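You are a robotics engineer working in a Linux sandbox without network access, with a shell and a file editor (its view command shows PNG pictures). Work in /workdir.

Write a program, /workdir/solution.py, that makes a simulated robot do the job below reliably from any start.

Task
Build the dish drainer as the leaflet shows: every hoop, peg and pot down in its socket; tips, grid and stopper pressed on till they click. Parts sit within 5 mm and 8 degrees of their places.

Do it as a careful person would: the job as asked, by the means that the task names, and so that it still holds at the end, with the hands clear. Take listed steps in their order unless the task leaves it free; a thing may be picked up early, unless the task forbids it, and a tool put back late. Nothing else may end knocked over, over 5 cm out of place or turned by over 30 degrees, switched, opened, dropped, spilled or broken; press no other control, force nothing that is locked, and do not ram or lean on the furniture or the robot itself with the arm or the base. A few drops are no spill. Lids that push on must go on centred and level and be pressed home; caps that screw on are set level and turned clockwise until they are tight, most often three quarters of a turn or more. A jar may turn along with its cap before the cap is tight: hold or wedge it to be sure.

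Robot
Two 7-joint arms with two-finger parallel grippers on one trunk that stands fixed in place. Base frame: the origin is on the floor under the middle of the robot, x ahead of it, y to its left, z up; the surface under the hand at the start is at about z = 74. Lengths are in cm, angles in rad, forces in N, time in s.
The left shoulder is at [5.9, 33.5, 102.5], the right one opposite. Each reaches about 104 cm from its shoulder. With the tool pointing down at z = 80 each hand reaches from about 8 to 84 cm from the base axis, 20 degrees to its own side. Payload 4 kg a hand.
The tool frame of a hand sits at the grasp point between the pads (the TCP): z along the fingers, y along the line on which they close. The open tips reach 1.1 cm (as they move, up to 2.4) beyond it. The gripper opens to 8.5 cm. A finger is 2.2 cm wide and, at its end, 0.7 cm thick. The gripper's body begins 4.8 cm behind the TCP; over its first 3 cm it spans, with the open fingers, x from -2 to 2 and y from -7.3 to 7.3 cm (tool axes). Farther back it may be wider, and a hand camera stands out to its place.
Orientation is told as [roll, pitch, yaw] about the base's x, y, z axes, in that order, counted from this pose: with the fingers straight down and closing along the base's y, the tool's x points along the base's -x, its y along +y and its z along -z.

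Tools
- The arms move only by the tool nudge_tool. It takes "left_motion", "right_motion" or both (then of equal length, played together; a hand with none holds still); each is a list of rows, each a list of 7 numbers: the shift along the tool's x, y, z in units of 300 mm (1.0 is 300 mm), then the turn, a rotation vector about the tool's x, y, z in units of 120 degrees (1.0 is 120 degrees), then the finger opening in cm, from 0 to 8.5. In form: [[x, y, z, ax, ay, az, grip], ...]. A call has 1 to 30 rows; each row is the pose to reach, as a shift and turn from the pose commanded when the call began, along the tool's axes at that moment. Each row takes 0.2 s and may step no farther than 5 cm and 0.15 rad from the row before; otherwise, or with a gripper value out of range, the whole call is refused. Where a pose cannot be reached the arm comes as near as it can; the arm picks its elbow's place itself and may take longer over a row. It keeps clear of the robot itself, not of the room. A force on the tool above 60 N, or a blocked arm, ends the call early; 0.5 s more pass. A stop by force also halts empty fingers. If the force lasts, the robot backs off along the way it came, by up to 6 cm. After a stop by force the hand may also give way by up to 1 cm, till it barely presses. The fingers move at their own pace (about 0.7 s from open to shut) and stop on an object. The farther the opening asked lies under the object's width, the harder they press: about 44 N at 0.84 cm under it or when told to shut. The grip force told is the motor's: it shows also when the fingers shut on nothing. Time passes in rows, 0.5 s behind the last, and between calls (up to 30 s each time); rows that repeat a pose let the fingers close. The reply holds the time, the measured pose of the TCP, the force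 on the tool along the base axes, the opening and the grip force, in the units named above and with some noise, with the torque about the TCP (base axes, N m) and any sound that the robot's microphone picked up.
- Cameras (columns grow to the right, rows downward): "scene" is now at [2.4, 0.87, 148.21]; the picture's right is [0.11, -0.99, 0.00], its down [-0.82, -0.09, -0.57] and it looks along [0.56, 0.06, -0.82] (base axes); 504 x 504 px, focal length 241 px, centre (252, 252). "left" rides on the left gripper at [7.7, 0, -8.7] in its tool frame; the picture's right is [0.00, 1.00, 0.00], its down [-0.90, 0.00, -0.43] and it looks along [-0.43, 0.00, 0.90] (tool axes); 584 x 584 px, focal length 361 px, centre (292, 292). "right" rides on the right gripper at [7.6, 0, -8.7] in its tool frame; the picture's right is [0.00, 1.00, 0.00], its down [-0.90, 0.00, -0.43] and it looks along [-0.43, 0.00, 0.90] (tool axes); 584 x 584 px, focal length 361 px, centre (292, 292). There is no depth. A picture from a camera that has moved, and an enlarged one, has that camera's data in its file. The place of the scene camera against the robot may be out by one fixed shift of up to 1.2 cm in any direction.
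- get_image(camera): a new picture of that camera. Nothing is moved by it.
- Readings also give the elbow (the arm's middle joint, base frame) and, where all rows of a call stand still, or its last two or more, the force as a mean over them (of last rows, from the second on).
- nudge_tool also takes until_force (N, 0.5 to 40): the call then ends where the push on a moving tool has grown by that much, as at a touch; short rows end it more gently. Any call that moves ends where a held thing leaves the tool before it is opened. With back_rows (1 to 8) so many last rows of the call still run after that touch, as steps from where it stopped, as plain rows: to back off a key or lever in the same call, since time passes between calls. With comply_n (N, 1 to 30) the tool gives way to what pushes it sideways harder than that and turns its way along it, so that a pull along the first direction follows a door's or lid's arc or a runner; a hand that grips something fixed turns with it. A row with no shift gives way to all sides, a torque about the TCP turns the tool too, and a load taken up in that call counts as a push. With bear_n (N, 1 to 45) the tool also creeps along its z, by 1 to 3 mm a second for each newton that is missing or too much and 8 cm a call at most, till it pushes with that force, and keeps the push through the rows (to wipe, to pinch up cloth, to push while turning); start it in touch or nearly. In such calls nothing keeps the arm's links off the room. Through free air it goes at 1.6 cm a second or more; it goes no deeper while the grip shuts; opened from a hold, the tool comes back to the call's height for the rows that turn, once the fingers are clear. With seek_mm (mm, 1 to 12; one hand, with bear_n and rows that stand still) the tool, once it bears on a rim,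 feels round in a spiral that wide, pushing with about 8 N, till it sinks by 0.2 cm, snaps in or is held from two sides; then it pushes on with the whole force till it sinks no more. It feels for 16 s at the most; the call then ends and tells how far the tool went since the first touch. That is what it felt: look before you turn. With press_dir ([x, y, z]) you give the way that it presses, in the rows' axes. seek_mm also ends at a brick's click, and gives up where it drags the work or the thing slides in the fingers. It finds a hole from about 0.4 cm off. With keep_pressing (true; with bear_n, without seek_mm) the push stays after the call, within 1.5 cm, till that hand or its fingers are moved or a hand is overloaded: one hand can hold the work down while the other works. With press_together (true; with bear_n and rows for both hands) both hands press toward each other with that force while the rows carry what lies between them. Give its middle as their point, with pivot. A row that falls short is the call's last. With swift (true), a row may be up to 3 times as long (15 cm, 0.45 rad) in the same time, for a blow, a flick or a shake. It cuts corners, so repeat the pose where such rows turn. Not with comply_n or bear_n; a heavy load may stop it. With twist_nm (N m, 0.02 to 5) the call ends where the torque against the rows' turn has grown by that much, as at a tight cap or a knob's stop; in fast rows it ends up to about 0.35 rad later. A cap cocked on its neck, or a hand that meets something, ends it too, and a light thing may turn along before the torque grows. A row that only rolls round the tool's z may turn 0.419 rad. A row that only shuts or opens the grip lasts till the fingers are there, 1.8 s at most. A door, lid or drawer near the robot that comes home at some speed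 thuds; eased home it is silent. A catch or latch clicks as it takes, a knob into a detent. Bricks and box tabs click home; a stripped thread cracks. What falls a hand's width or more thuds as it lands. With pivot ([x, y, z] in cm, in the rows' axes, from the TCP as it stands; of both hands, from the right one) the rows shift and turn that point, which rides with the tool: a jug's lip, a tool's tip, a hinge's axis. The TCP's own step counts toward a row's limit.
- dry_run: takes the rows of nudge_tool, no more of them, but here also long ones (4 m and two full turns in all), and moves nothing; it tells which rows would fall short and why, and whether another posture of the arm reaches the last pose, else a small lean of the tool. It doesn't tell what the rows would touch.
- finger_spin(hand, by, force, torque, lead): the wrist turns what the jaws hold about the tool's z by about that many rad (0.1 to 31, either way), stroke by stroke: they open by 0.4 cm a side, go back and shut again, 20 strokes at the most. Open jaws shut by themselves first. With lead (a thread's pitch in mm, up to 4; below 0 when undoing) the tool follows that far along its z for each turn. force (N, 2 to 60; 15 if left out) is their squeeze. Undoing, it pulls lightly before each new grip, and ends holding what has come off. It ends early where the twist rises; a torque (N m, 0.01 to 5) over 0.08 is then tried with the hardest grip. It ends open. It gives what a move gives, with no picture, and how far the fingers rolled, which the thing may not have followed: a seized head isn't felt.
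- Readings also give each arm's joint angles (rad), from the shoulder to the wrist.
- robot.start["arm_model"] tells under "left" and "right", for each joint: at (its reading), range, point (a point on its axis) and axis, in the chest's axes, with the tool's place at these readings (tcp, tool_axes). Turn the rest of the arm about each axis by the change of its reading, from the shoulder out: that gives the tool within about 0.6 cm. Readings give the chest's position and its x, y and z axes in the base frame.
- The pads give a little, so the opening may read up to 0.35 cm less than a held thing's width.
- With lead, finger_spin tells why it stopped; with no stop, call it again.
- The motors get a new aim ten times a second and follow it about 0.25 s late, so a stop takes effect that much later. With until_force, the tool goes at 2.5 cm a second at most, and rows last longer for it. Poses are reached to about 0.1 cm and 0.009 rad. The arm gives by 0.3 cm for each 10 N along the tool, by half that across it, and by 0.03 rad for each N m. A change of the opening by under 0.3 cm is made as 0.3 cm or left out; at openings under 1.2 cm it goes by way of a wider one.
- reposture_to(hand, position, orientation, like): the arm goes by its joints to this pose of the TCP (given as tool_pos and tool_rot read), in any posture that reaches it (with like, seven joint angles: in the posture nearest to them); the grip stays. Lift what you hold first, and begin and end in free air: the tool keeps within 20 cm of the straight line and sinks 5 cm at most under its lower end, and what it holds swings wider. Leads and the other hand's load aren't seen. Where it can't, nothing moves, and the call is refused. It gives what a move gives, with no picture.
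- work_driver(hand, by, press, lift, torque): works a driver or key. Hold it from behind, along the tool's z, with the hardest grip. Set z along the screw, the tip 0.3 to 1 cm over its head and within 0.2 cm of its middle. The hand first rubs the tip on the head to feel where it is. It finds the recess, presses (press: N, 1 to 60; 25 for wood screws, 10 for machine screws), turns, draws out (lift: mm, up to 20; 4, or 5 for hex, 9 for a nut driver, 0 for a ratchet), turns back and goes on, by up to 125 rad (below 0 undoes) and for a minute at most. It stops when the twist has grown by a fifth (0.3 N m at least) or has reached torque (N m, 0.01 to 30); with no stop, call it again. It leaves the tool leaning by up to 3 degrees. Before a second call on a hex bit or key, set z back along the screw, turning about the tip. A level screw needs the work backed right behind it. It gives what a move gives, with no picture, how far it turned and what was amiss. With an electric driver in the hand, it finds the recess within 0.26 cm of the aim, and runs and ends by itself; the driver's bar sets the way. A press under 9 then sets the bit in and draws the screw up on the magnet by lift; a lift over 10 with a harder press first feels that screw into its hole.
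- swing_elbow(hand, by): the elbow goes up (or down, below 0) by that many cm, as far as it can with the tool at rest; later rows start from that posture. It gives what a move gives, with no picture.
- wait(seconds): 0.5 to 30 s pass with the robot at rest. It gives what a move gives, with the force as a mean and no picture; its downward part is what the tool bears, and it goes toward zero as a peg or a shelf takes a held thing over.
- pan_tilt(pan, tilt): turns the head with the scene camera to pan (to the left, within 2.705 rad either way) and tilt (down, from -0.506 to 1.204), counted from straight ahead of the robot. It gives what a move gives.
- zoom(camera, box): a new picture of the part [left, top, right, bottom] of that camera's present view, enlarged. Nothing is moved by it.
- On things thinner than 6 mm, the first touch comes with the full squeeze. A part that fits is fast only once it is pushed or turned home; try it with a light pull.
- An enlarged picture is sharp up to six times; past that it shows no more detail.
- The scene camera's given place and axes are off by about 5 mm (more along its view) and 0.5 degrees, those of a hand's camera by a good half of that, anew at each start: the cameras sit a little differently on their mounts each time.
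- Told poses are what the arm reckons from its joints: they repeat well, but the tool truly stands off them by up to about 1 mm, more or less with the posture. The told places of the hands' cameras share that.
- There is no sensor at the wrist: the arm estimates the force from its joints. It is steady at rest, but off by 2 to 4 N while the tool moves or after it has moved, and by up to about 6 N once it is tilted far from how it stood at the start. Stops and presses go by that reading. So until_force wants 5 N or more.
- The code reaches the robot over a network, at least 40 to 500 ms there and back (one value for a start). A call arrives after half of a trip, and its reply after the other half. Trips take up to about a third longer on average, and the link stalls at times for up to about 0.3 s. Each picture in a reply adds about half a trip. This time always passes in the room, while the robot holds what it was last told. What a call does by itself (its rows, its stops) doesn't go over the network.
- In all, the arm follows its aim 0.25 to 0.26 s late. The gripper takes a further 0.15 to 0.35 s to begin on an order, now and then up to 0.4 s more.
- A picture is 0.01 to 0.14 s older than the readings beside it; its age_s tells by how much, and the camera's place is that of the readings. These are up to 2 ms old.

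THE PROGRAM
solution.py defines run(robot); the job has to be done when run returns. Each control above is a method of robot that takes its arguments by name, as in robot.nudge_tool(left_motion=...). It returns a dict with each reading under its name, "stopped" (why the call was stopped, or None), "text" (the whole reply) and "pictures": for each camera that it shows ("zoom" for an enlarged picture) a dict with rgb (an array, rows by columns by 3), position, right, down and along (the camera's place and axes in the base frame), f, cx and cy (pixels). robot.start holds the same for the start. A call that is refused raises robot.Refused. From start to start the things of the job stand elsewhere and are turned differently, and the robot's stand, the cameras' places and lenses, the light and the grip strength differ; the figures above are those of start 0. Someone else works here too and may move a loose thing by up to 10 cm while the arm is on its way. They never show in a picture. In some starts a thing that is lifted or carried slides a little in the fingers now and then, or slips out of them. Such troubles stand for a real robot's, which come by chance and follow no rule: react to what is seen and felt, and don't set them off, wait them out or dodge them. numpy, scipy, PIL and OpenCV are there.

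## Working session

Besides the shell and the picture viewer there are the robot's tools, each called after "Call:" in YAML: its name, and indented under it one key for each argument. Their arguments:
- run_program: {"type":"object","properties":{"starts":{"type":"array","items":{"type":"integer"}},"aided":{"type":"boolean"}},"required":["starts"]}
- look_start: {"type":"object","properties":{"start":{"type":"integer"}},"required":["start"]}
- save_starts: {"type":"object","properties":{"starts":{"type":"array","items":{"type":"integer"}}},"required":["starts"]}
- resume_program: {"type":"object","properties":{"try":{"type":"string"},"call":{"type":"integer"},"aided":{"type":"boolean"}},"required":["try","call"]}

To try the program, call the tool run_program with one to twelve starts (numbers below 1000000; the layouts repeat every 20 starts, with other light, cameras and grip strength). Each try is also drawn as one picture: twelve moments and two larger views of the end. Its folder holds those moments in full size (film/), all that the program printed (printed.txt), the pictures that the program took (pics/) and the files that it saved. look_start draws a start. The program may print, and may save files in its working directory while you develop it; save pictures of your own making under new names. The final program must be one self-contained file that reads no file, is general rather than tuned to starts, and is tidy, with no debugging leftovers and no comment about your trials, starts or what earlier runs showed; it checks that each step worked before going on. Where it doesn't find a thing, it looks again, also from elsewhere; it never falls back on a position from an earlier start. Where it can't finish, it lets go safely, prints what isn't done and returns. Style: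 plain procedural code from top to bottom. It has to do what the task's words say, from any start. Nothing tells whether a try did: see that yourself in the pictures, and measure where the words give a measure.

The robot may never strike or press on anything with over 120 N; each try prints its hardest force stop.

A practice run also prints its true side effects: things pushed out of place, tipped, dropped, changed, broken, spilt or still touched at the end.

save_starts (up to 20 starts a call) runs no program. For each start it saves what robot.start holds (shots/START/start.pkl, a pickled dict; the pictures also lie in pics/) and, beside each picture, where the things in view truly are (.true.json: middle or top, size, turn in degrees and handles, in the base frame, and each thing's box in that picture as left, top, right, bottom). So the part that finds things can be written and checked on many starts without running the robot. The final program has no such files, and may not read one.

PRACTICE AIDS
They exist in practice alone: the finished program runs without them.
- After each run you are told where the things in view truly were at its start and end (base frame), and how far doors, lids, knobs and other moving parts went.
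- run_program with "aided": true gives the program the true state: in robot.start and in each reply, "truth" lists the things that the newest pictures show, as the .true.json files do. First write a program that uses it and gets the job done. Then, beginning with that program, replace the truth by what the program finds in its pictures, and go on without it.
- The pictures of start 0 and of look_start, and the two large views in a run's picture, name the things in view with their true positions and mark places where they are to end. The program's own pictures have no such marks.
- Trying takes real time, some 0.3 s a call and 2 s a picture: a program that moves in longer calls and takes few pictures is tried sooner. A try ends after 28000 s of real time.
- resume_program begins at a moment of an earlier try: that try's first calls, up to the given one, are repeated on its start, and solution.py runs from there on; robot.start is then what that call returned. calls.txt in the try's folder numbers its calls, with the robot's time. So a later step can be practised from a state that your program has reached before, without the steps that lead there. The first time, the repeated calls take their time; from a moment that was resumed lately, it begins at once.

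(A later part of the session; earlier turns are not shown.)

```bash
cd /workdir && cat src/plan.py
```

```text
# ---------------------------------------------------------------- reach and room

def high_elbow(hand, wrist):
    """Where the elbow is when it stands highest."""
    span = np.clip(np.linalg.norm(wrist - SHOULDER[hand], axis=-1, keepdims=True), 12, UPPER_ARM + FOREARM - 0.01)
    way = unit(wrist - SHOULDER[hand])
    along = (UPPER_ARM ** 2 - FOREARM ** 2 + span ** 2) / (2 * span)
    return SHOULDER[hand] + along * way + np.sqrt(UPPER_ARM ** 2 - along ** 2) * unit(UP - way * way[..., 2:])


def wrapped(angle):
    return (angle + np.pi) % (2 * np.pi) - np.pi


def swing_and_twist(hand, tools):
    """The tool's lean as a rotation vector, the wrist's bearing from the shoulder, and the twist counted from it."""
    axis = tools[..., :3, 2]
    out = tools[..., :3, 3] - WRIST * axis - SHOULDER[hand]
    bearing = np.arctan2(out[..., 1], out[..., 0])
    swing = unit(np.cross(axis, UP)) * np.arccos(np.clip(-axis[..., 2:], -1, 1))
    across = tools[..., :3, 0] + (axis - UP) * tools[..., 2:3, 0] / (1.001 - axis[..., 2:])
    return swing, bearing, wrapped(np.arctan2(across[..., 1], across[..., 0]) - bearing + 0.3 * SIDE[hand])


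def side_room(points):
    """How far the points are from the table's ends, beyond which there may be a wall."""
    return np.minimum(points[..., 1] - WORLD["ends"][0], WORLD["ends"][1] - points[..., 1])


def strain(hand, tools, lift=3.0):
    """How awkward each tool pose is for the arm, also when raised by the lift; infinite if it is out of reach."""
    axis = tools[..., :3, 2]
    wrist = tools[..., :3, 3] - WRIST * axis
    out = wrist - SHOULDER[hand]
    span = np.linalg.norm(out, axis=-1)
    stretch, longest = (np.maximum(span, np.linalg.norm(out + rise * UP, axis=-1)) for rise in (3, lift))
    overhead = np.linalg.norm(out + (lift - UPPER_ARM) * UP, axis=-1)
    forearm = unit(wrist - high_elbow(hand, wrist))
    bend = np.arccos(np.clip((forearm * axis).sum(-1), -1, 1))
    roll = np.arccos(np.clip((unit(np.cross(forearm, axis)) * unit(np.cross(UP, out))).sum(-1), -1, 1))
    _, bearing, twist = swing_and_twist(hand, tools)
    ramps = [(longest, 66, 71.5), (span, 37, 29), (bend, 1.7, 2.0), (bend, 0.45, 0.0), (roll, 1.5, 2.8),
             (np.abs(twist), 1.7, 2.6), (overhead, 38, 28), (-SIDE[hand] * bearing, 0.6, 1.2), (out[..., 0], 22, 12),
             (side_room(wrist), 26, 15)]
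    beyond = ((stretch > 71.5) | (span < 29) | (bend > 2.0) | (np.abs(twist) > 2.6) | (out[..., 0] < 12)
              | (side_room(wrist) < 15))
    return np.where(beyond, np.inf, 2 * sum(ramp(*limits) ** 2 for limits in ramps))


@functools.lru_cache(None)
def hand_points(opening, coarse=False):
    """Points on the gripper, and the room that each of them needs."""
    clouds = []
    for frame, half, radius in gripper_solids(opening):
        spacing = max(radius, 0.5) * 0.7 if coarse and radius else 30 if coarse else 0.6 - 0.08 * min(frame[2, 3], 0)
        clouds.append(apply(frame, surface_points(half, radius, spacing)))
    points = np.concatenate(clouds)
    return points, np.interp(-points[:, 2], [2, 8, 25], [0.1, 0.5, 1.2])


def obstacles(hand, leave_out=None):
    """All that the hand has to keep off."""
    other = next(name for name in SIDE if name != hand)
    idle = parking(other)
    solids = scene_solids(leave_out) + robot_solids(other, idle, 8.5, high_elbow(other, apply(idle, [0, 0, -WRIST])))
    solids.append(block([-10, -40, TABLE], [13, 40, 110]))
    solids += [block([-50, end - 4 * np.sign(end), TABLE], [200, 2 * end, 200]) for end in WORLD["ends"]]
    if WORLD["unexplored"]:
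        solids.append(block([-50, -150, TABLE], [200, 150, TABLE + 15]))
    return packed(solids)


def room(pack, tool, points, needs):
    """The least room to spare between points that ride with the tool and the obstacles."""
    near = distances(pack, apply(tool, [[0, 0, z] for z in (8, 0, -8, -16, -24, -32)])).min(1) < 15
    if not near.any():
        return 3.0
    return (distances([column[near] for column in pack], apply(tool, points)) - needs).min()


def moving_points(hand, opening):
    """The gripper's points together with those of what it holds."""
    points, needs = hand_points(round(opening, 1))
    if WORLD["held"] is None or WORLD["held"]["hand"] != hand:
        return points, needs
    load = apply(WORLD["held"]["in_hand"], SURFACE[WORLD["held"]["part"]["kind"]])
    return np.r_[points, load], np.r_[needs, np.full(len(load), 0.3)]


# ---------------------------------------------------------------- travelling

def parking(hand):
    y = np.clip(63 * SIDE[hand], WORLD["ends"][0] + 19, WORLD["ends"][1] - 19)
    return pose([35, y, 103], pointing_down(np.pi + 0.3 * SIDE[hand]))


def within_reach(hand, tool):
    """The pose, moved level as far as the arm needs to reach it and to stay off the walls."""
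    out = apply(tool, [0, 0, -WRIST]) - SHOULDER[hand]
    radius = np.hypot(out[0], out[1])
    least = np.sqrt(max(29 ** 2 - out[2] ** 2, 30 ** 2 - (out[2] - UPPER_ARM) ** 2, 1))
    most = np.sqrt(max(71.5 ** 2 - out[2] ** 2, 1))
    shift = out[:2] * (np.clip(radius, least, most) / radius - 1)
    y = SHOULDER[hand][1] + out[1]
    shift[1] = np.clip(y + shift[1], WORLD["ends"][0] + 14, WORLD["ends"][1] - 14) - y
    return shifted(tool, [*shift, 0])


def raised(hand, tool, rise):
    return within_reach(hand, shifted(tool, rise * UP)) if rise > 0 else tool


def crossing(hand, start, goal):
    """Poses from start to goal that twist the wrist the way round that its joint allows."""
    ends = []
    for tool in (start, goal):
        swing, bearing, twist = swing_and_twist(hand, tool)
        ends.append(np.r_[tool[:3, 3], swing, bearing + twist - 0.3 * SIDE[hand] + np.pi])
    change = ends[1] - ends[0]
    count = int(max(np.linalg.norm(change[:3]) / 4.6, (np.linalg.norm(change[3:6]) + abs(change[6])) / 0.135)) + 1
    between = [pose(v[:3], turn(v[3:6]) @ pointing_down(v[6])) for v in np.linspace(*ends, count + 1)[1:-1]]
    return [within_reach(hand, tool) for tool in between] + [goal]


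def route(hand, start, goal, opening):
    """Waypoints to the goal: straight if there is room, or else over the top at the lowest level that has room."""
    held = WORLD["held"]
    pack = obstacles(hand, held and held["part"])
    body = moving_points(hand, opening)
    wanted = min(1.5, room(pack, start, *body) - 0.1, room(pack, goal, *body) - 0.1)
    best = (-np.inf, None)
    for level in [0, *np.arange(min(start[2, 3], goal[2, 3]) + 2.5, 116, 2.5)]:
        first, last = (raised(hand, tool, level - tool[2, 3]) for tool in (start, goal))
        middle = [first] + crossing(hand, first, last)
        spare = min(room(pack, tool, *body) for tool in [first] + subdivide(first, middle, 2.4, 0.14))
        if spare > best[0] + 0.1:
            best = (spare, middle + [goal])
        if spare > (1.5 if level else max(wanted, 0.0)):
            return middle + [goal]
    return best[1]


def engage(hand):
    """Makes this the working hand; only one is over the table at a time."""
    if WORLD["busy"] not in (None, hand):
        park(WORLD["busy"])
    WORLD["busy"] = hand


def reachable(hand, way):
    """Asks the arm whether it can go from where it is to the grasp and on to where the part is let go."""
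    engage(hand)
    here, grasp, end = WORLD["aim"][hand], way["grasp"], way["end"]
    stops = [here, lookout(hand, grasp), grasp, raised(hand, grasp, 10), raised(hand, end, 10), end]
    keys = [key for a, b in zip(stops, stops[1:]) for key in crossing(hand, a, b)[::-6][::-1]]
    try:
        text = order("dry_run", **{hand + "_motion": rows_to(hand, keys[:30])})["text"]
    except WORLD["robot"].Refused:
        return True
    short = re.search(r"fall short: rows? (\d+)", text)
    if short:
        note("  dry run:", text[:170], len(keys))
        early = int(short.group(1)) <= next(n for n, key in enumerate(keys) if key is stops[3]) + 1
        WORLD["shunned"].append((hand, grasp if early else end))
    return not short


def raise_elbow(hand):
    """Swings the elbow back up if it has sagged to one side."""
    gap = high_elbow(hand, apply(tool_pose(hand), [0, 0, -WRIST])) - reading(hand, "elbow")
    if np.linalg.norm(gap) > 10 and gap[2] > 0.5:
        with contextlib.suppress(WORLD["robot"].Refused):
            t = WORLD["reading"]["time_s"]; r = order("swing_elbow", hand=hand, by=float(gap[2] + 1))
            note("  elbow", hand, gap, high_elbow(hand, apply(tool_pose(hand), [0, 0, -WRIST])) - reading(hand, "elbow"), round(r["time_s"] - t, 1), (tool_pose(hand) - WORLD["aim"][hand])[:3, 3], r["stopped"] or "")


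def travel(hand, goal, opening=None):
    """Takes the hand to the goal, round all that is known. Returns whether it got there."""
    engage(hand)
    opening = WORLD["opening"][hand] if opening is None else opening
    waypoints = route(hand, WORLD["aim"][hand], goal, max(opening, reading(hand, "opening")))
    if opening > WORLD["opening"][hand] + 0.3 and gap_between(WORLD["aim"][hand], waypoints[0])[0] > 1:
        move(hand, waypoints[:1], step=4.8)
    poses = subdivide(WORLD["aim"][hand], waypoints, 4.8 if WORLD["held"] is None else 3.5, 0.14) + [goal]
    legs = np.array_split(poses, len(poses) // 14 + 1)
    for leg in legs:
        if len(poses) > 5:
            raise_elbow(hand)
        if move(hand, list(leg), opening, step=4.8, rest=leg is legs[-1]):
            break
    distance, swing = gap_between(goal, tool_pose(hand))
    return distance < 0.5 and swing < 0.04


def park(hand):
    """Takes the hand out of the way, and puts its arm back into its usual posture if it has lost that."""
    if gap_between(tool_pose(hand), parking(hand))[0] > 1:
        if not travel(hand, parking(hand)) or reading(hand, "elbow")[2] < 122 or reading(hand, "joint angles")[5] < 0:
            straighten(hand)
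    if WORLD["busy"] == hand:
        WORLD["busy"] = None


def straighten(hand):
    here = WORLD["aim"][hand]
    move(hand, [raised(hand, here, 108 - here[2, 3])])
    goal = parking(hand)
    note("  straighten", hand, reading(hand, "joint angles"))
    with contextlib.suppress(WORLD["robot"].Refused):
        order("reposture_to", hand=hand, position=goal[:3, 3].tolist(), like=WORLD["posture"][hand],
              orientation=Rotation.from_matrix(goal[:3, :3] @ FINGERS_DOWN).as_euler("xyz").tolist())
    WORLD["aim"][hand] = tool_pose(hand)


def shunned(hand, tools):
    """An extra cost for poses like those that did not work before."""
    cost = np.zeros(tools.shape[:-2])
    for failed_hand, failed in WORLD["shunned"]:
        alike = (tools[..., :3, :3] * failed[:3, :3]).sum((-1, -2)) > 1 + 2 * np.cos(0.4)
        cost += 3.0 * (failed_hand == hand) * alike * (np.linalg.norm(tools[..., :3, 3] - failed[:3, 3], axis=-1) < 4)
    return cost


def effort(hand, tools):
    """A small cost for going to each pose from where the arm is."""
    twists = [swing_and_twist(hand, frames)[2] for frames in (tools, WORLD["aim"][hand])]
    across = ramp(-SIDE[hand] * tools[..., 1, 3], 0, 25)
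    return 0.12 * np.abs(twists[0] - twists[1]) + 0.4 * (WORLD["busy"] not in (None, hand)) + across


# ---------------------------------------------------------------- looking

def look_at(point, half, distance, earlier=(), hands=tuple(SIDE), slant=0.55, twist=None):
    """Takes a hand camera to where it sees the point anew, and returns its picture of the box round it."""
    leans = [np.zeros(3)] + [yawed(k * np.pi / 4) @ [lean, 0, 0] for k in range(8) for lean in (0.3, 0.6)]
    rotations = [turn(lean) @ pointing_down(k * np.pi / 8) for lean in leans for k in range(16)]
    choices = []
    for hand in hands:
        tools = np.array([viewing_pose(hand, point, distance, rotation, -0.12) for rotation in rotations])
        rays = unit((tools @ WORLD["camera_place"][hand])[:, :3, 3] - point)
        costs = strain(hand, tools) + effort(hand, tools) + shunned(hand, tools) + 0.8 * (1 + tools[:, 2, 2])
        costs += 6 * (np.arccos(rays[:, 2]) - slant) ** 2
        if twist is not None:
            costs += 4 * (swing_and_twist(hand, tools)[2] - twist) ** 2
        for picture in earlier:
            costs += 3 * ramp(np.arccos(np.clip(rays @ unit(eye(picture)[:3, 3] - point), -1, 1)), 1.4 * slant, 0) ** 2
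        pack = obstacles(hand)
        near = np.asarray(point) + 0.3 * CUBE * np.minimum(half, 4)
        sights = packed([solid for solid in scene_solids() if distances(packed([solid]), [point]).min() > 1.5])
        for n in np.argsort(costs)[:40]:
            if costs[n] < min([cost for cost, _, _ in choices], default=50):
                camera = (tools[n] @ WORLD["camera_place"][hand])[:3, 3]
                hidden = 1 - in_sight(camera, near, sights).mean()
                tight = room(pack, tools[n], *moving_points(hand, 8.5)) < 1.5
                choices.append((costs[n] + 3 * hidden + 100 * tight, hand, tools[n]))
    cost, hand, tool = min(choices, key=lambda choice: choice[0], default=(np.inf, None, None))
    if cost > 50:
        return look_at(point, half, distance + 8, earlier, hands, slant, twist) if distance < 50 else None
    if not travel(hand, tool):
        WORLD["shunned"].append((hand, tool))
    return snapshot(hand, box_round(point, half))


# ---------------------------------------------------------------- choosing grasps

@functools.lru_cache(None)
def holds(kind):
    """The ways to hold a part: the tool's pose in the part's frame, its angle to the part's axis, and a cost."""
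    width, (low, high), heights = GRIPS[kind]
    reach = finger_length(width)
    gripper = packed(gripper_solids(width + 0.3))
    found = []
    if "hoop" in kind:
        for angle, depth in itertools.product(np.radians(range(-40, 41, 10)), (0.3, 0.6, 0.9, 1.6)):
            rotation = yawed(np.pi / 2) @ pointing_down(0, angle)
            tool = pose([0, 0, HEIGHT[kind] - 0.6] - rotation[:, 2] * (reach - depth), rotation)
            found.append((tool, angle, 1.5 * ramp(depth, 1.6, 0.0) ** 2))
    pads = itertools.product((0, -0.35, 0.35, -0.7, 0.7), (0.0, 0.15, 0.3, 0.6, 1.0))
    for (across, depth), angle, height in itertools.product(pads, np.radians(range(-170, 181, 10)), heights):
        rotation = pointing_down(0, angle)
        tool = pose([0, 4.5 * ("hoop" in kind), height] - rotation @ [across, 0, reach - depth], rotation)
        line = apply(inverse(tool), np.linspace([0, 0, low], [0, 0, high], 80))
        on_pad = (np.abs(line[:, 0]) < 1.0) & (line[:, 2] < reach) & (line[:, 2] > reach - 3.6)
        contact = on_pad.mean() * (high - low)
        if contact > 0.45 and distances(gripper, apply(inverse(tool), SURFACE[kind])).min() > 0.1:
            cost = 2 * ramp(contact, min(0.65 * (high - low), 2.1), 0.4) + 0.6 * abs(across) + 0.2 * (height < heights[0])
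            found.append((tool, angle, cost + 3 * ("hoop" in kind)))
    return [np.array(column) for column in zip(*found)]


def spins(kind, frame):
    """The frames that describe the same placing of the part."""
    if "hoop" in kind:
        return np.array([frame, frame @ pose(rotation=yawed(np.pi))])
    level = frame_along(frame[:3, 3], frame[:3, 2])
    return np.array([level @ pose(rotation=yawed(k * np.pi / 12)) for k in range(24)])


def floor_room(tools, opening):
    """The room between the floor and the gripper, once its fingers have closed a little from this opening."""
    points, needs = hand_points(round(max(opening - 1, 0), 1), True)
    heights = tools[..., 2, :3] @ points.T + tools[..., 2, 3:] - needs
    return heights.min(-1) - floor_height(tools[..., :3, 3] + 1.5 * tools[..., :3, 2])


def crowding(spare):
    return np.where(spare < 0, np.inf, 2 * ramp(spare, 0.45, 0) ** 2)


def roomiest(pack, tools, costs, opening, limit):
    """The cheapest of these poses, counting how tight it is to come down to each. Returns (cost, index)."""
    body = hand_points(round(opening, 1))
    floor = crowding(floor_room(tools, opening))
    best = (limit, None)
    for n in np.argsort(costs + floor):
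        if costs[n] + floor[n] >= best[0] - 0.05 or WORLD["patience"] <= 0:
            break
        tight = floor[n]
        for rise in (0, 1.5, 3.5, 6, 9):
            WORLD["patience"] -= 1
            tight = max(tight, crowding(room(pack, shifted(tools[n], rise * UP), *body) - 0.03 * rise))
            if costs[n] + tight >= best[0]:
                break
        best = min(best, (costs[n] + tight, n), key=lambda choice: choice[0])
    return best


def lookout(hand, grasp):
    """Where the hand waits before a grasp, with the part in its camera's view."""
    return raised(hand, shifted(grasp, -8 * grasp[:3, 2]), 2)


def open_for(kind):
    """The opening at which the fingers pass by the part on both sides."""
    return 1.0 + (2.8 if kind == "stopper" else GRIPS[kind][0])


def plan_transfer(part, goals, goal_costs, angle_costs, limit):
    """The easiest way to take the part and bring it to one of the goals, or None if none costs less than the limit."""
    kind = part["kind"]
    grips, _, hold_costs = holds(kind)
    release = GRIPS[kind][0] + 0.6
    grasps = spins(kind, part["pose"])[None] @ grips[:, None]
    floor = crowding(floor_room(grasps, open_for(kind)))
    options, best = [], None
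    for hand in SIDE:
        costs = strain(hand, grasps, 11) + effort(hand, grasps) + shunned(hand, grasps) + 6 * grasps[..., 2, 1] ** 2
        costs += (hold_costs + angle_costs)[:, None]
        pack = obstacles(hand, part)
        options += [(bound, hand, n, costs[n], pack) for n, bound in enumerate((costs + floor).min(1)) if bound < limit]
    WORLD["patience"] = 6000
    for bound, hand, n, costs, pack in sorted(options, key=lambda option: option[0]):
        if bound + goal_costs.min() >= limit - 0.05:
            break
        ends = goals @ grips[n]
        end_costs = strain(hand, ends, 11) + shunned(hand, ends) + goal_costs
        least = (end_costs + crowding(floor_room(ends, release))).min()
        taking, i = roomiest(pack, grasps[n], costs, open_for(kind), limit - least) if bound + least < limit else (0, None)
        if i is not None:
            end_costs += 0.1 * np.abs(swing_and_twist(hand, ends)[2] - swing_and_twist(hand, grasps[n, i])[2])
            giving, j = roomiest(pack, ends, end_costs, release, limit - taking)
            if j is not None:
                limit = taking + giving
                best = dict(hand=hand, hold=grips[n], grasp=grasps[n, i], goal=goals[j], end=ends[j], cost=limit)
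    return best


def plan_release(goals, goal_costs):
    """The best of the goals for the part as it now sits in the hand, or None."""
    hand, part, in_hand = (WORLD["held"][key] for key in ("hand", "part", "in_hand"))
    ends = goals @ inverse(in_hand)
    WORLD["patience"] = 2000
    costs = strain(hand, ends, 6) + effort(hand, ends) + shunned(hand, ends) + goal_costs
    n = roomiest(obstacles(hand, part), ends, costs, GRIPS[part["kind"]][0] + 0.6, 30)[1]
    return None if n is None else goals[n]


def part_at(step):
    return next((part for part in WORLD["parts"] if part["place"] == step), None)


def seat_pose(step):
    """Where the part of this step has to end: on the base, or on the part that carries it."""
    kind, k = step
    carrier = part_at((CARRIER.get(kind), k))
    if carrier is None:
        return WORLD["base"] @ pose(SEATS[step])
    return carrier["pose"] @ pose([0, 0, SEATS[step][2] - BASE_FLOOR])


def seat_goals(step):
    """The poses at which a part may be let go in its seat, and their costs. Some drop the last bit by themselves."""
    seats = spins(step[0], seat_pose(step))
    early = (0.0,) if step[0] in CLICKS else (0.0, 0.4, 0.8, 1.2)
    return np.array([shifted(seat, rise * UP) for rise in early for seat in seats]), 1.0 * np.repeat(early, len(seats))


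def free_spots(part):
    """A few clear places on the table, easy to reach and not far from the part."""
    grid = level_grid(np.arange(24.0, 75, 2), np.arange(-70.0, 70, 2), TABLE).reshape(-1, 3)
    solids = [solid for solid in scene_solids(part) if solid[1][0] < 100]
    space = np.minimum.reduce([distances(packed(solids), grid + 0.5 * UP).min(0),
                               table_margin(grid, 1) + 2, table_margin(grid) - 1])
    radius = np.min([np.linalg.norm((grid - shoulder)[:, :2], axis=1) for shoulder in SHOULDER.values()], 0)
    costs = 4 * ramp(space, 12, 4) ** 2 + np.abs(radius - 48) / 10 + np.linalg.norm(grid - part["pose"][:3, 3], axis=1) / 30
    costs[space < 4] = np.inf
    spots = []
    while len(spots) < 2 and costs.min() < np.inf:
        spots.append(grid[costs.argmin()])
        costs[np.linalg.norm(grid - spots[-1], axis=1) < 10] = np.inf
    return spots


def plan_seating(part, step, limit):
    """The easiest way to take the part and bring it to its seat, holding it as straight as may be."""
    angles = np.abs(holds(part["kind"])[1])
    steepest, weight = (0.9, 5.0) if part["kind"] in CLICKS else (1.6, 1.3)
    slants = np.where(angles > steepest, np.inf, 0.4 * (angles > 0) + weight * angles ** 2)
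    return plan_transfer(part, *seat_goals(step), slants, limit)


def table_goals(part, step):
    """The poses at which the part may be let go on clear table, the cheaper the easier it is to seat from there."""
    kind, lying, tilt = part["kind"], part["pose"], np.degrees(tilt_of(part["pose"]))
    leans = [(lean, lean / 20) for lean in range(0, RIGHTS_ITSELF.get(kind, -1) + 1, 5 if kind == "grid" else 10)]
    leans += [(rest + off, 3 + rest / 45 + abs(off) / 20 + 3 * (rest > tilt - 20))
              for rest in RESTS[kind] if rest > 0 for off in (0, -15, 15) if rest + off <= 180]
    goals, costs, easiest = [pose()], [np.inf], 15
    for spot, heading in itertools.product(free_spots(part), np.arange(12) * np.pi / 6):
        outwards = unit((spot - SHOULDER["left" if spot[1] > 0 else "right"]) * [1, 1, 0])
        onwards = 2 * abs(yawed(heading)[:, 0] @ outwards)
        if kind not in RIGHTS_ITSELF:
            part["pose"] = resting(kind, yawed(heading) @ turn([0, np.pi / 2, 0]), spot, TABLE)
            way = plan_seating(part, step, easiest + 1.5)
            onwards = 20 if way is None else way["cost"]
            easiest, part["pose"] = min(easiest, onwards), lying
        for (lean, cost), spin in itertools.product(leans, (0, np.pi)):
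            goals.append(resting(kind, yawed(heading) @ turn([0, np.radians(lean), 0]) @ yawed(spin), spot, TABLE + 0.15))
            costs.append(cost + onwards * (lean > RIGHTS_ITSELF.get(kind, -1)))
    return np.array(goals), np.array(costs) - min(costs)


def choose_way(part, step, detours):
    """A way straight to the seat if there is an easy one, or else by way of the table. Returns it, or None."""
    kind, upright = part["kind"], tilt_of(part["pose"]) < 0.75
    settled = stands_in_holder(kind, part["pose"]) or detours > (3 if kind in RIGHTS_ITSELF else 0) or upright and detours
    easy = 20 if settled else 4.5 if kind in RIGHTS_ITSELF else 7 if kind == "peg" else 10.5
    spots = None
    for _ in range(8):
        way = plan_seating(part, step, easy) if upright or kind not in RIGHTS_ITSELF else None
        spots = spots or way is None and table_goals(part, step)
        detour = None if way else plan_transfer(part, *spots, 0.0, 25)
        way = way or detour or plan_seating(part, step, 20)
        if way is None or reachable(way["hand"], way):
            return way and dict(way, detour=detour is not None)
    return None
```

```bash
cd /workdir && cat mock.py | head -150; grep -n "way None" -B12 v/mock1.txt | grep -v '^[0-9]*- \.' | cut -c1-200 | head -40
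```

```text
"""Crude kinematic stand-in for the robot, to catch programming errors: python3 mock.py LAYOUT [drop_at_pick_n ...]"""
exec(open('off.py').read())
import copy, io
s=int(sys.argv[1]); DROPS=[int(a) for a in sys.argv[2:]]
P,T=survey_run(s); W=pickle.load(open(f'v/world{s}.pkl','rb')); BASE=WORLD['base']; START=pickle.load(open(f'shots/{s}/start.pkl','rb'))
PLACE=dict(WORLD['camera_place']); SCENE=develop("scene",START["pictures"]["scene"])["told"]; WORLD.update(W); FIX=fixture_solids()
RGB={'white':(235,232,225),'teal':(20,130,120),'orange':(240,110,20),'black':(25,25,25)}
rng=np.random.default_rng(s)
class Refused(Exception): pass
class Mock:
    Refused=Refused
    def __init__(m):
        m.start=START; m.t=0; m.tool={h:pose(START[h+'_tool_pos'],pointing_down(*START[h+'_tool_rot'][::-1])) for h in SIDE}; m.op={h:8.5 for h in SIDE}
        m.parts=copy.deepcopy(W['parts']); m.held=None; m.picks=0; m.heard=''; m.carried=0
    def reply(m,stopped=None,**k):
        r=dict(stopped=stopped,text=m.heard,time_s=round(m.t,1),**k); m.heard=''
        for h in SIDE:
            t=m.tool[h]; r.update({h+'_tool_pos':t[:3,3].tolist(),h+'_tool_rot':Rotation.from_matrix(t[:3,:3]@FINGERS_DOWN).as_euler('xyz').tolist(),h+'_ft_force':[0,0,0],h+'_opening':m.op[h],h+'_joint angles':[0,0,0,1,0,1,0],h+'_elbow':high_elbow(h,apply(t,[0,0,-WRIST])).tolist()})
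        r['truth']=[dict(name=p['kind'],centre=middle_of(p['kind'],p['pose']),tilt=round(np.degrees(tilt_of(p['pose'])))) for p in m.parts]
        return r
    def settle(m,p,drop=False):
        k=p['kind']; F=p['pose']
        for step,xyz in SEATS.items():
            S=BASE@pose(xyz)
            if step[0]==k and not drop and np.linalg.norm((S-F)[:2,3])<.5 and abs(S[2,3]-F[2,3])<1.5: p['pose']=S; return
        tl=np.degrees(tilt_of(F)); rest=0 if tl<=RIGHTS_ITSELF.get(k,0)+5 else min(RESTS[k],key=lambda r:abs(r-tl)); R=frame_along([0,0,0],F[:3,2])[:3,:3]@turn([0,np.radians(rest-tl),0]); c=middle_of(k,F)
        if drop:
            for _ in range(99):
                R=yawed(rng.uniform(0,7))@turn([0,np.radians(rng.choice(RESTS[k][1:] or [0])),0]); c2=c+[*rng.normal(0,6,2),0]; G=resting(k,R,c2,floor_height(c2[None])[0])
                if c2[0]>BASE[0,3]-15 and distances(packed(FIX+[x for q in m.parts if q is not p for x in part_solids(q['kind'],q['pose'])]),apply(G,SURFACE[k])).min()>-.1: break
            c=c2; print('DROPPED',k,c)
        p['pose']=resting(k,R,c,floor_height(c[None])[0])
    def dry_run(m,**k): return dict(text='every row is in reach',stopped=None)
    def swing_elbow(m,**k): return m.reply()
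    def pan_tilt(m,**k): return m.reply()
    def reposture_to(m,hand,position,orientation,like): m.tool[hand]=pose(position,pointing_down(*orientation[::-1])); return m.reply()
    def nudge_tool(m,left_motion=None,right_motion=None,until_force=None,**k):
        h='left' if left_motion else 'right'; rows=left_motion or right_motion; o=m.tool[h]; assert 1<=len(rows)<=30; m.t+=.7
        for r in rows:
            g=o@pose(np.array(r[:3])*30,turn(np.array(r[3:6])*np.radians(120))); d,a=gap_between(g,m.tool[h]); assert d<=5 and a<=.15,(d,a); m.tool[h]=g; m.t+=.2
            if m.held and m.held[0]==h:
                p=m.held[1]; p['pose']=g@m.held[2]; m.carried+=d
                if r[6]>m.op[h]: m.held=None; m.settle(p); m.op[h]=r[6]
                elif m.picks in DROPS and m.carried>12: m.held=None; m.settle(p,True); m.op[h]=0; return m.reply('the held thing left the tool')
                elif p['kind'] in CLICKS and until_force and r is rows[-1]: m.heard='heard: snap'
            else:
                for p in m.parts:
                    w=GRIPS[p['kind']][0]
                    if r[6]<w<m.op[h] and distances(packed(part_solids(p['kind'],p['pose'])),apply(g,[[x,0,finger_length(w)-d] for x in (-.7,0,.7) for d in (.1,1,1.6)])).min()<0: m.held=(h,p,inverse(g)@p['pose']); m.op[h]=w; m.picks+=1; m.carried=0
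                if not(m.held and m.held[0]==h): m.op[h]=r[6]
            gap=distances(packed(FIX+[x for p in m.parts if not(m.held and p is m.held[1]) for x in part_solids(p['kind'],p['pose'])]),apply(g,hand_points(round(m.op[h],1))[0])).min()
            if gap<-.3: print('HIT',h,round(float(gap),1),g[:3,3],round(m.t))
        return m.reply()
    def render(m,camera,box=None):
        raw=START['pictures'][camera]; n=len(raw['rgb']); E=SCENE if camera=='scene' else m.tool[camera]@PLACE[camera]; f,c=raw['f'],np.array([raw['cx'],raw['cy']])
        if box: z=584/(box[2]-box[0]); f*=z; c=(c-box[:2])*z; n=584
        im=np.full((n,n,3),(60,55,55),np.uint8); V=inverse(E); m.t+=.4
        def fill(pts,col):
            L=apply(V,pts); L=L[L[:,2]>1.5]
            if len(L)>2: cv2.fillConvexPoly(im,cv2.convexHull((np.clip(c+f*L[:,:2]/L[:,2:]-.5,-9e3,9e3)*16).astype(np.int32)),tuple(map(int,col)),cv2.LINE_AA,4)
        disc=lambda F,r,z=0:piece_points((F,[(z,r)]))
        fill(level_grid(np.linspace(BASE[0,3]-19,BASE[0,3]+50,15),np.linspace(-90,95,15),74).reshape(-1,3),(175,140,100))
        for F,hs in W['boards'].values(): fill(apply(F,CUBE*[16,12,.4]+[0,0,.4]),(150,125,88))
        fill(apply(W['leaflet']@LEAFLET_LEAN,CUBE*[0,21.1,15]+[0,0,15]),(230,228,225))
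        fill(apply(BASE,CUBE*[16.5,12,.6]+[0,0,.6]),(110,108,108))
        for cen,i,o in SOCKETS.values():
            F=BASE@pose(cen); fill(np.r_[disc(F,o),disc(F,o,.7-cen[2])],(80,78,78)); fill(disc(F,o),(135,133,133)); fill(disc(F,i),(60,58,58))
        items=[(apply(p['pose'],cl),np.array(RGB[COLOUR[p['kind']]]),p) for p in m.parts for cl in CLOUDS[p['kind']]]
        for h in SIDE: items+=[(apply(F,surface_points(hf,r,max(r/2,hf.max()))),(30,30,30),None) for F,hf,r in placed(m.tool[h],gripper_solids(m.op[h])[:8 if h==camera else None])]
        for pts,col,p in sorted(items,key=lambda it:-np.linalg.norm(it[0].mean(0)-E[:3,3])):
            fill(pts,col)
            if p and p['kind'] in MOUTH:
                z,sg,i,o=MOUTH[p['kind']]
                if sg*p['pose'][:3,2]@(E[:3,3]-apply(p['pose'],[0,0,z]))>0: fill(disc(p['pose'],i,z),col*.6)
        return dict(rgb=im,position=E[:3,3],right=E[:3,0],down=E[:3,1],along=E[:3,2],f=f,cx=c[0],cy=c[1])
    def get_image(m,camera): return m.reply(pictures={camera:m.render(camera)})
    def zoom(m,camera,box): return m.reply(pictures={'zoom':m.render(camera,box)})
_keep=lambda p,r:p
LOG=open(f'v/mock{s}.txt','w'); R=Mock(); t0=time.time(); run(R)
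print('mock',s,'sim',round(R.t),'cpu',round(time.time()-t0),'picks',R.picks,'seated',sum(any(st[0]==p['kind'] and np.allclose((BASE@pose(x))[:3,3],p['pose'][:3,3]) for p in R.parts) for st,x in SEATS.items()))
575-  fit low hoop 0.69 [44.12 38.32 75.42] 90
576-  fit low hoop 0.28 [40.17 37.79 78.88] 0
577-  fit low hoop 0.23 [43.74 35.91 75.42] 90
578-  fit low hoop 0.24 [41.83 37.5  78.89] 0
579-  fit low hoop 0.14 [46.71 44.98 75.4 ] 90
580-  fit low hoop 0.2 [51.97 37.15 75.47] 90
582-PIC 1 left
584-PIC 1 left
585-PIC 1 scene
586-examined low hoop [0.9, 0.9] [44.22 38.35 75.43] 90 T [ 0.04 -0.02  0.03] tilt 90/90
587:way None
589-== ('low hoop', 2) 6 544.4
591-PIC 1 left
593-PIC 1 left
594-PIC 1 scene
595-examined low hoop [0.9, 0.9] [44.22 38.35 75.43] 90 T [ 0.04 -0.02  0.03] tilt 90/90
596:way None
598-== ('low hoop', 2) 7 553.7
600-PIC 1 left
602-PIC 1 left
603-PIC 1 scene
604-examined low hoop [0.9, 0.91] [44.22 38.35 75.43] 90 T [ 0.04 -0.02  0.03] tilt 90/90
605:way None
607-== ('low hoop', 2) 8 563.0
609-PIC 1 left
611-PIC 1 left
612-PIC 1 scene
613-examined low hoop [0.9, 0.91] [44.22 38.35 75.43] 90 T [ 0.04 -0.02  0.03] tilt 90/90
614:way None
616-== ('low hoop', 2) 9 572.3
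618-PIC 1 left
620-PIC 1 left
621-PIC 1 scene
622-examined low hoop [0.9, 0.91] [44.22 38.35 75.43] 90 T [ 0.04 -0.02  0.03] tilt 90/90
623:way None
625-== ('low hoop', 2) 10 581.6
627-PIC 1 left
629-PIC 1 left
630-PIC 1 scene
631-examined low hoop [0.9, 0.91] [44.22 38.35 75.43] 90 T [ 0.04 -0.02  0.03] tilt 90/90
```

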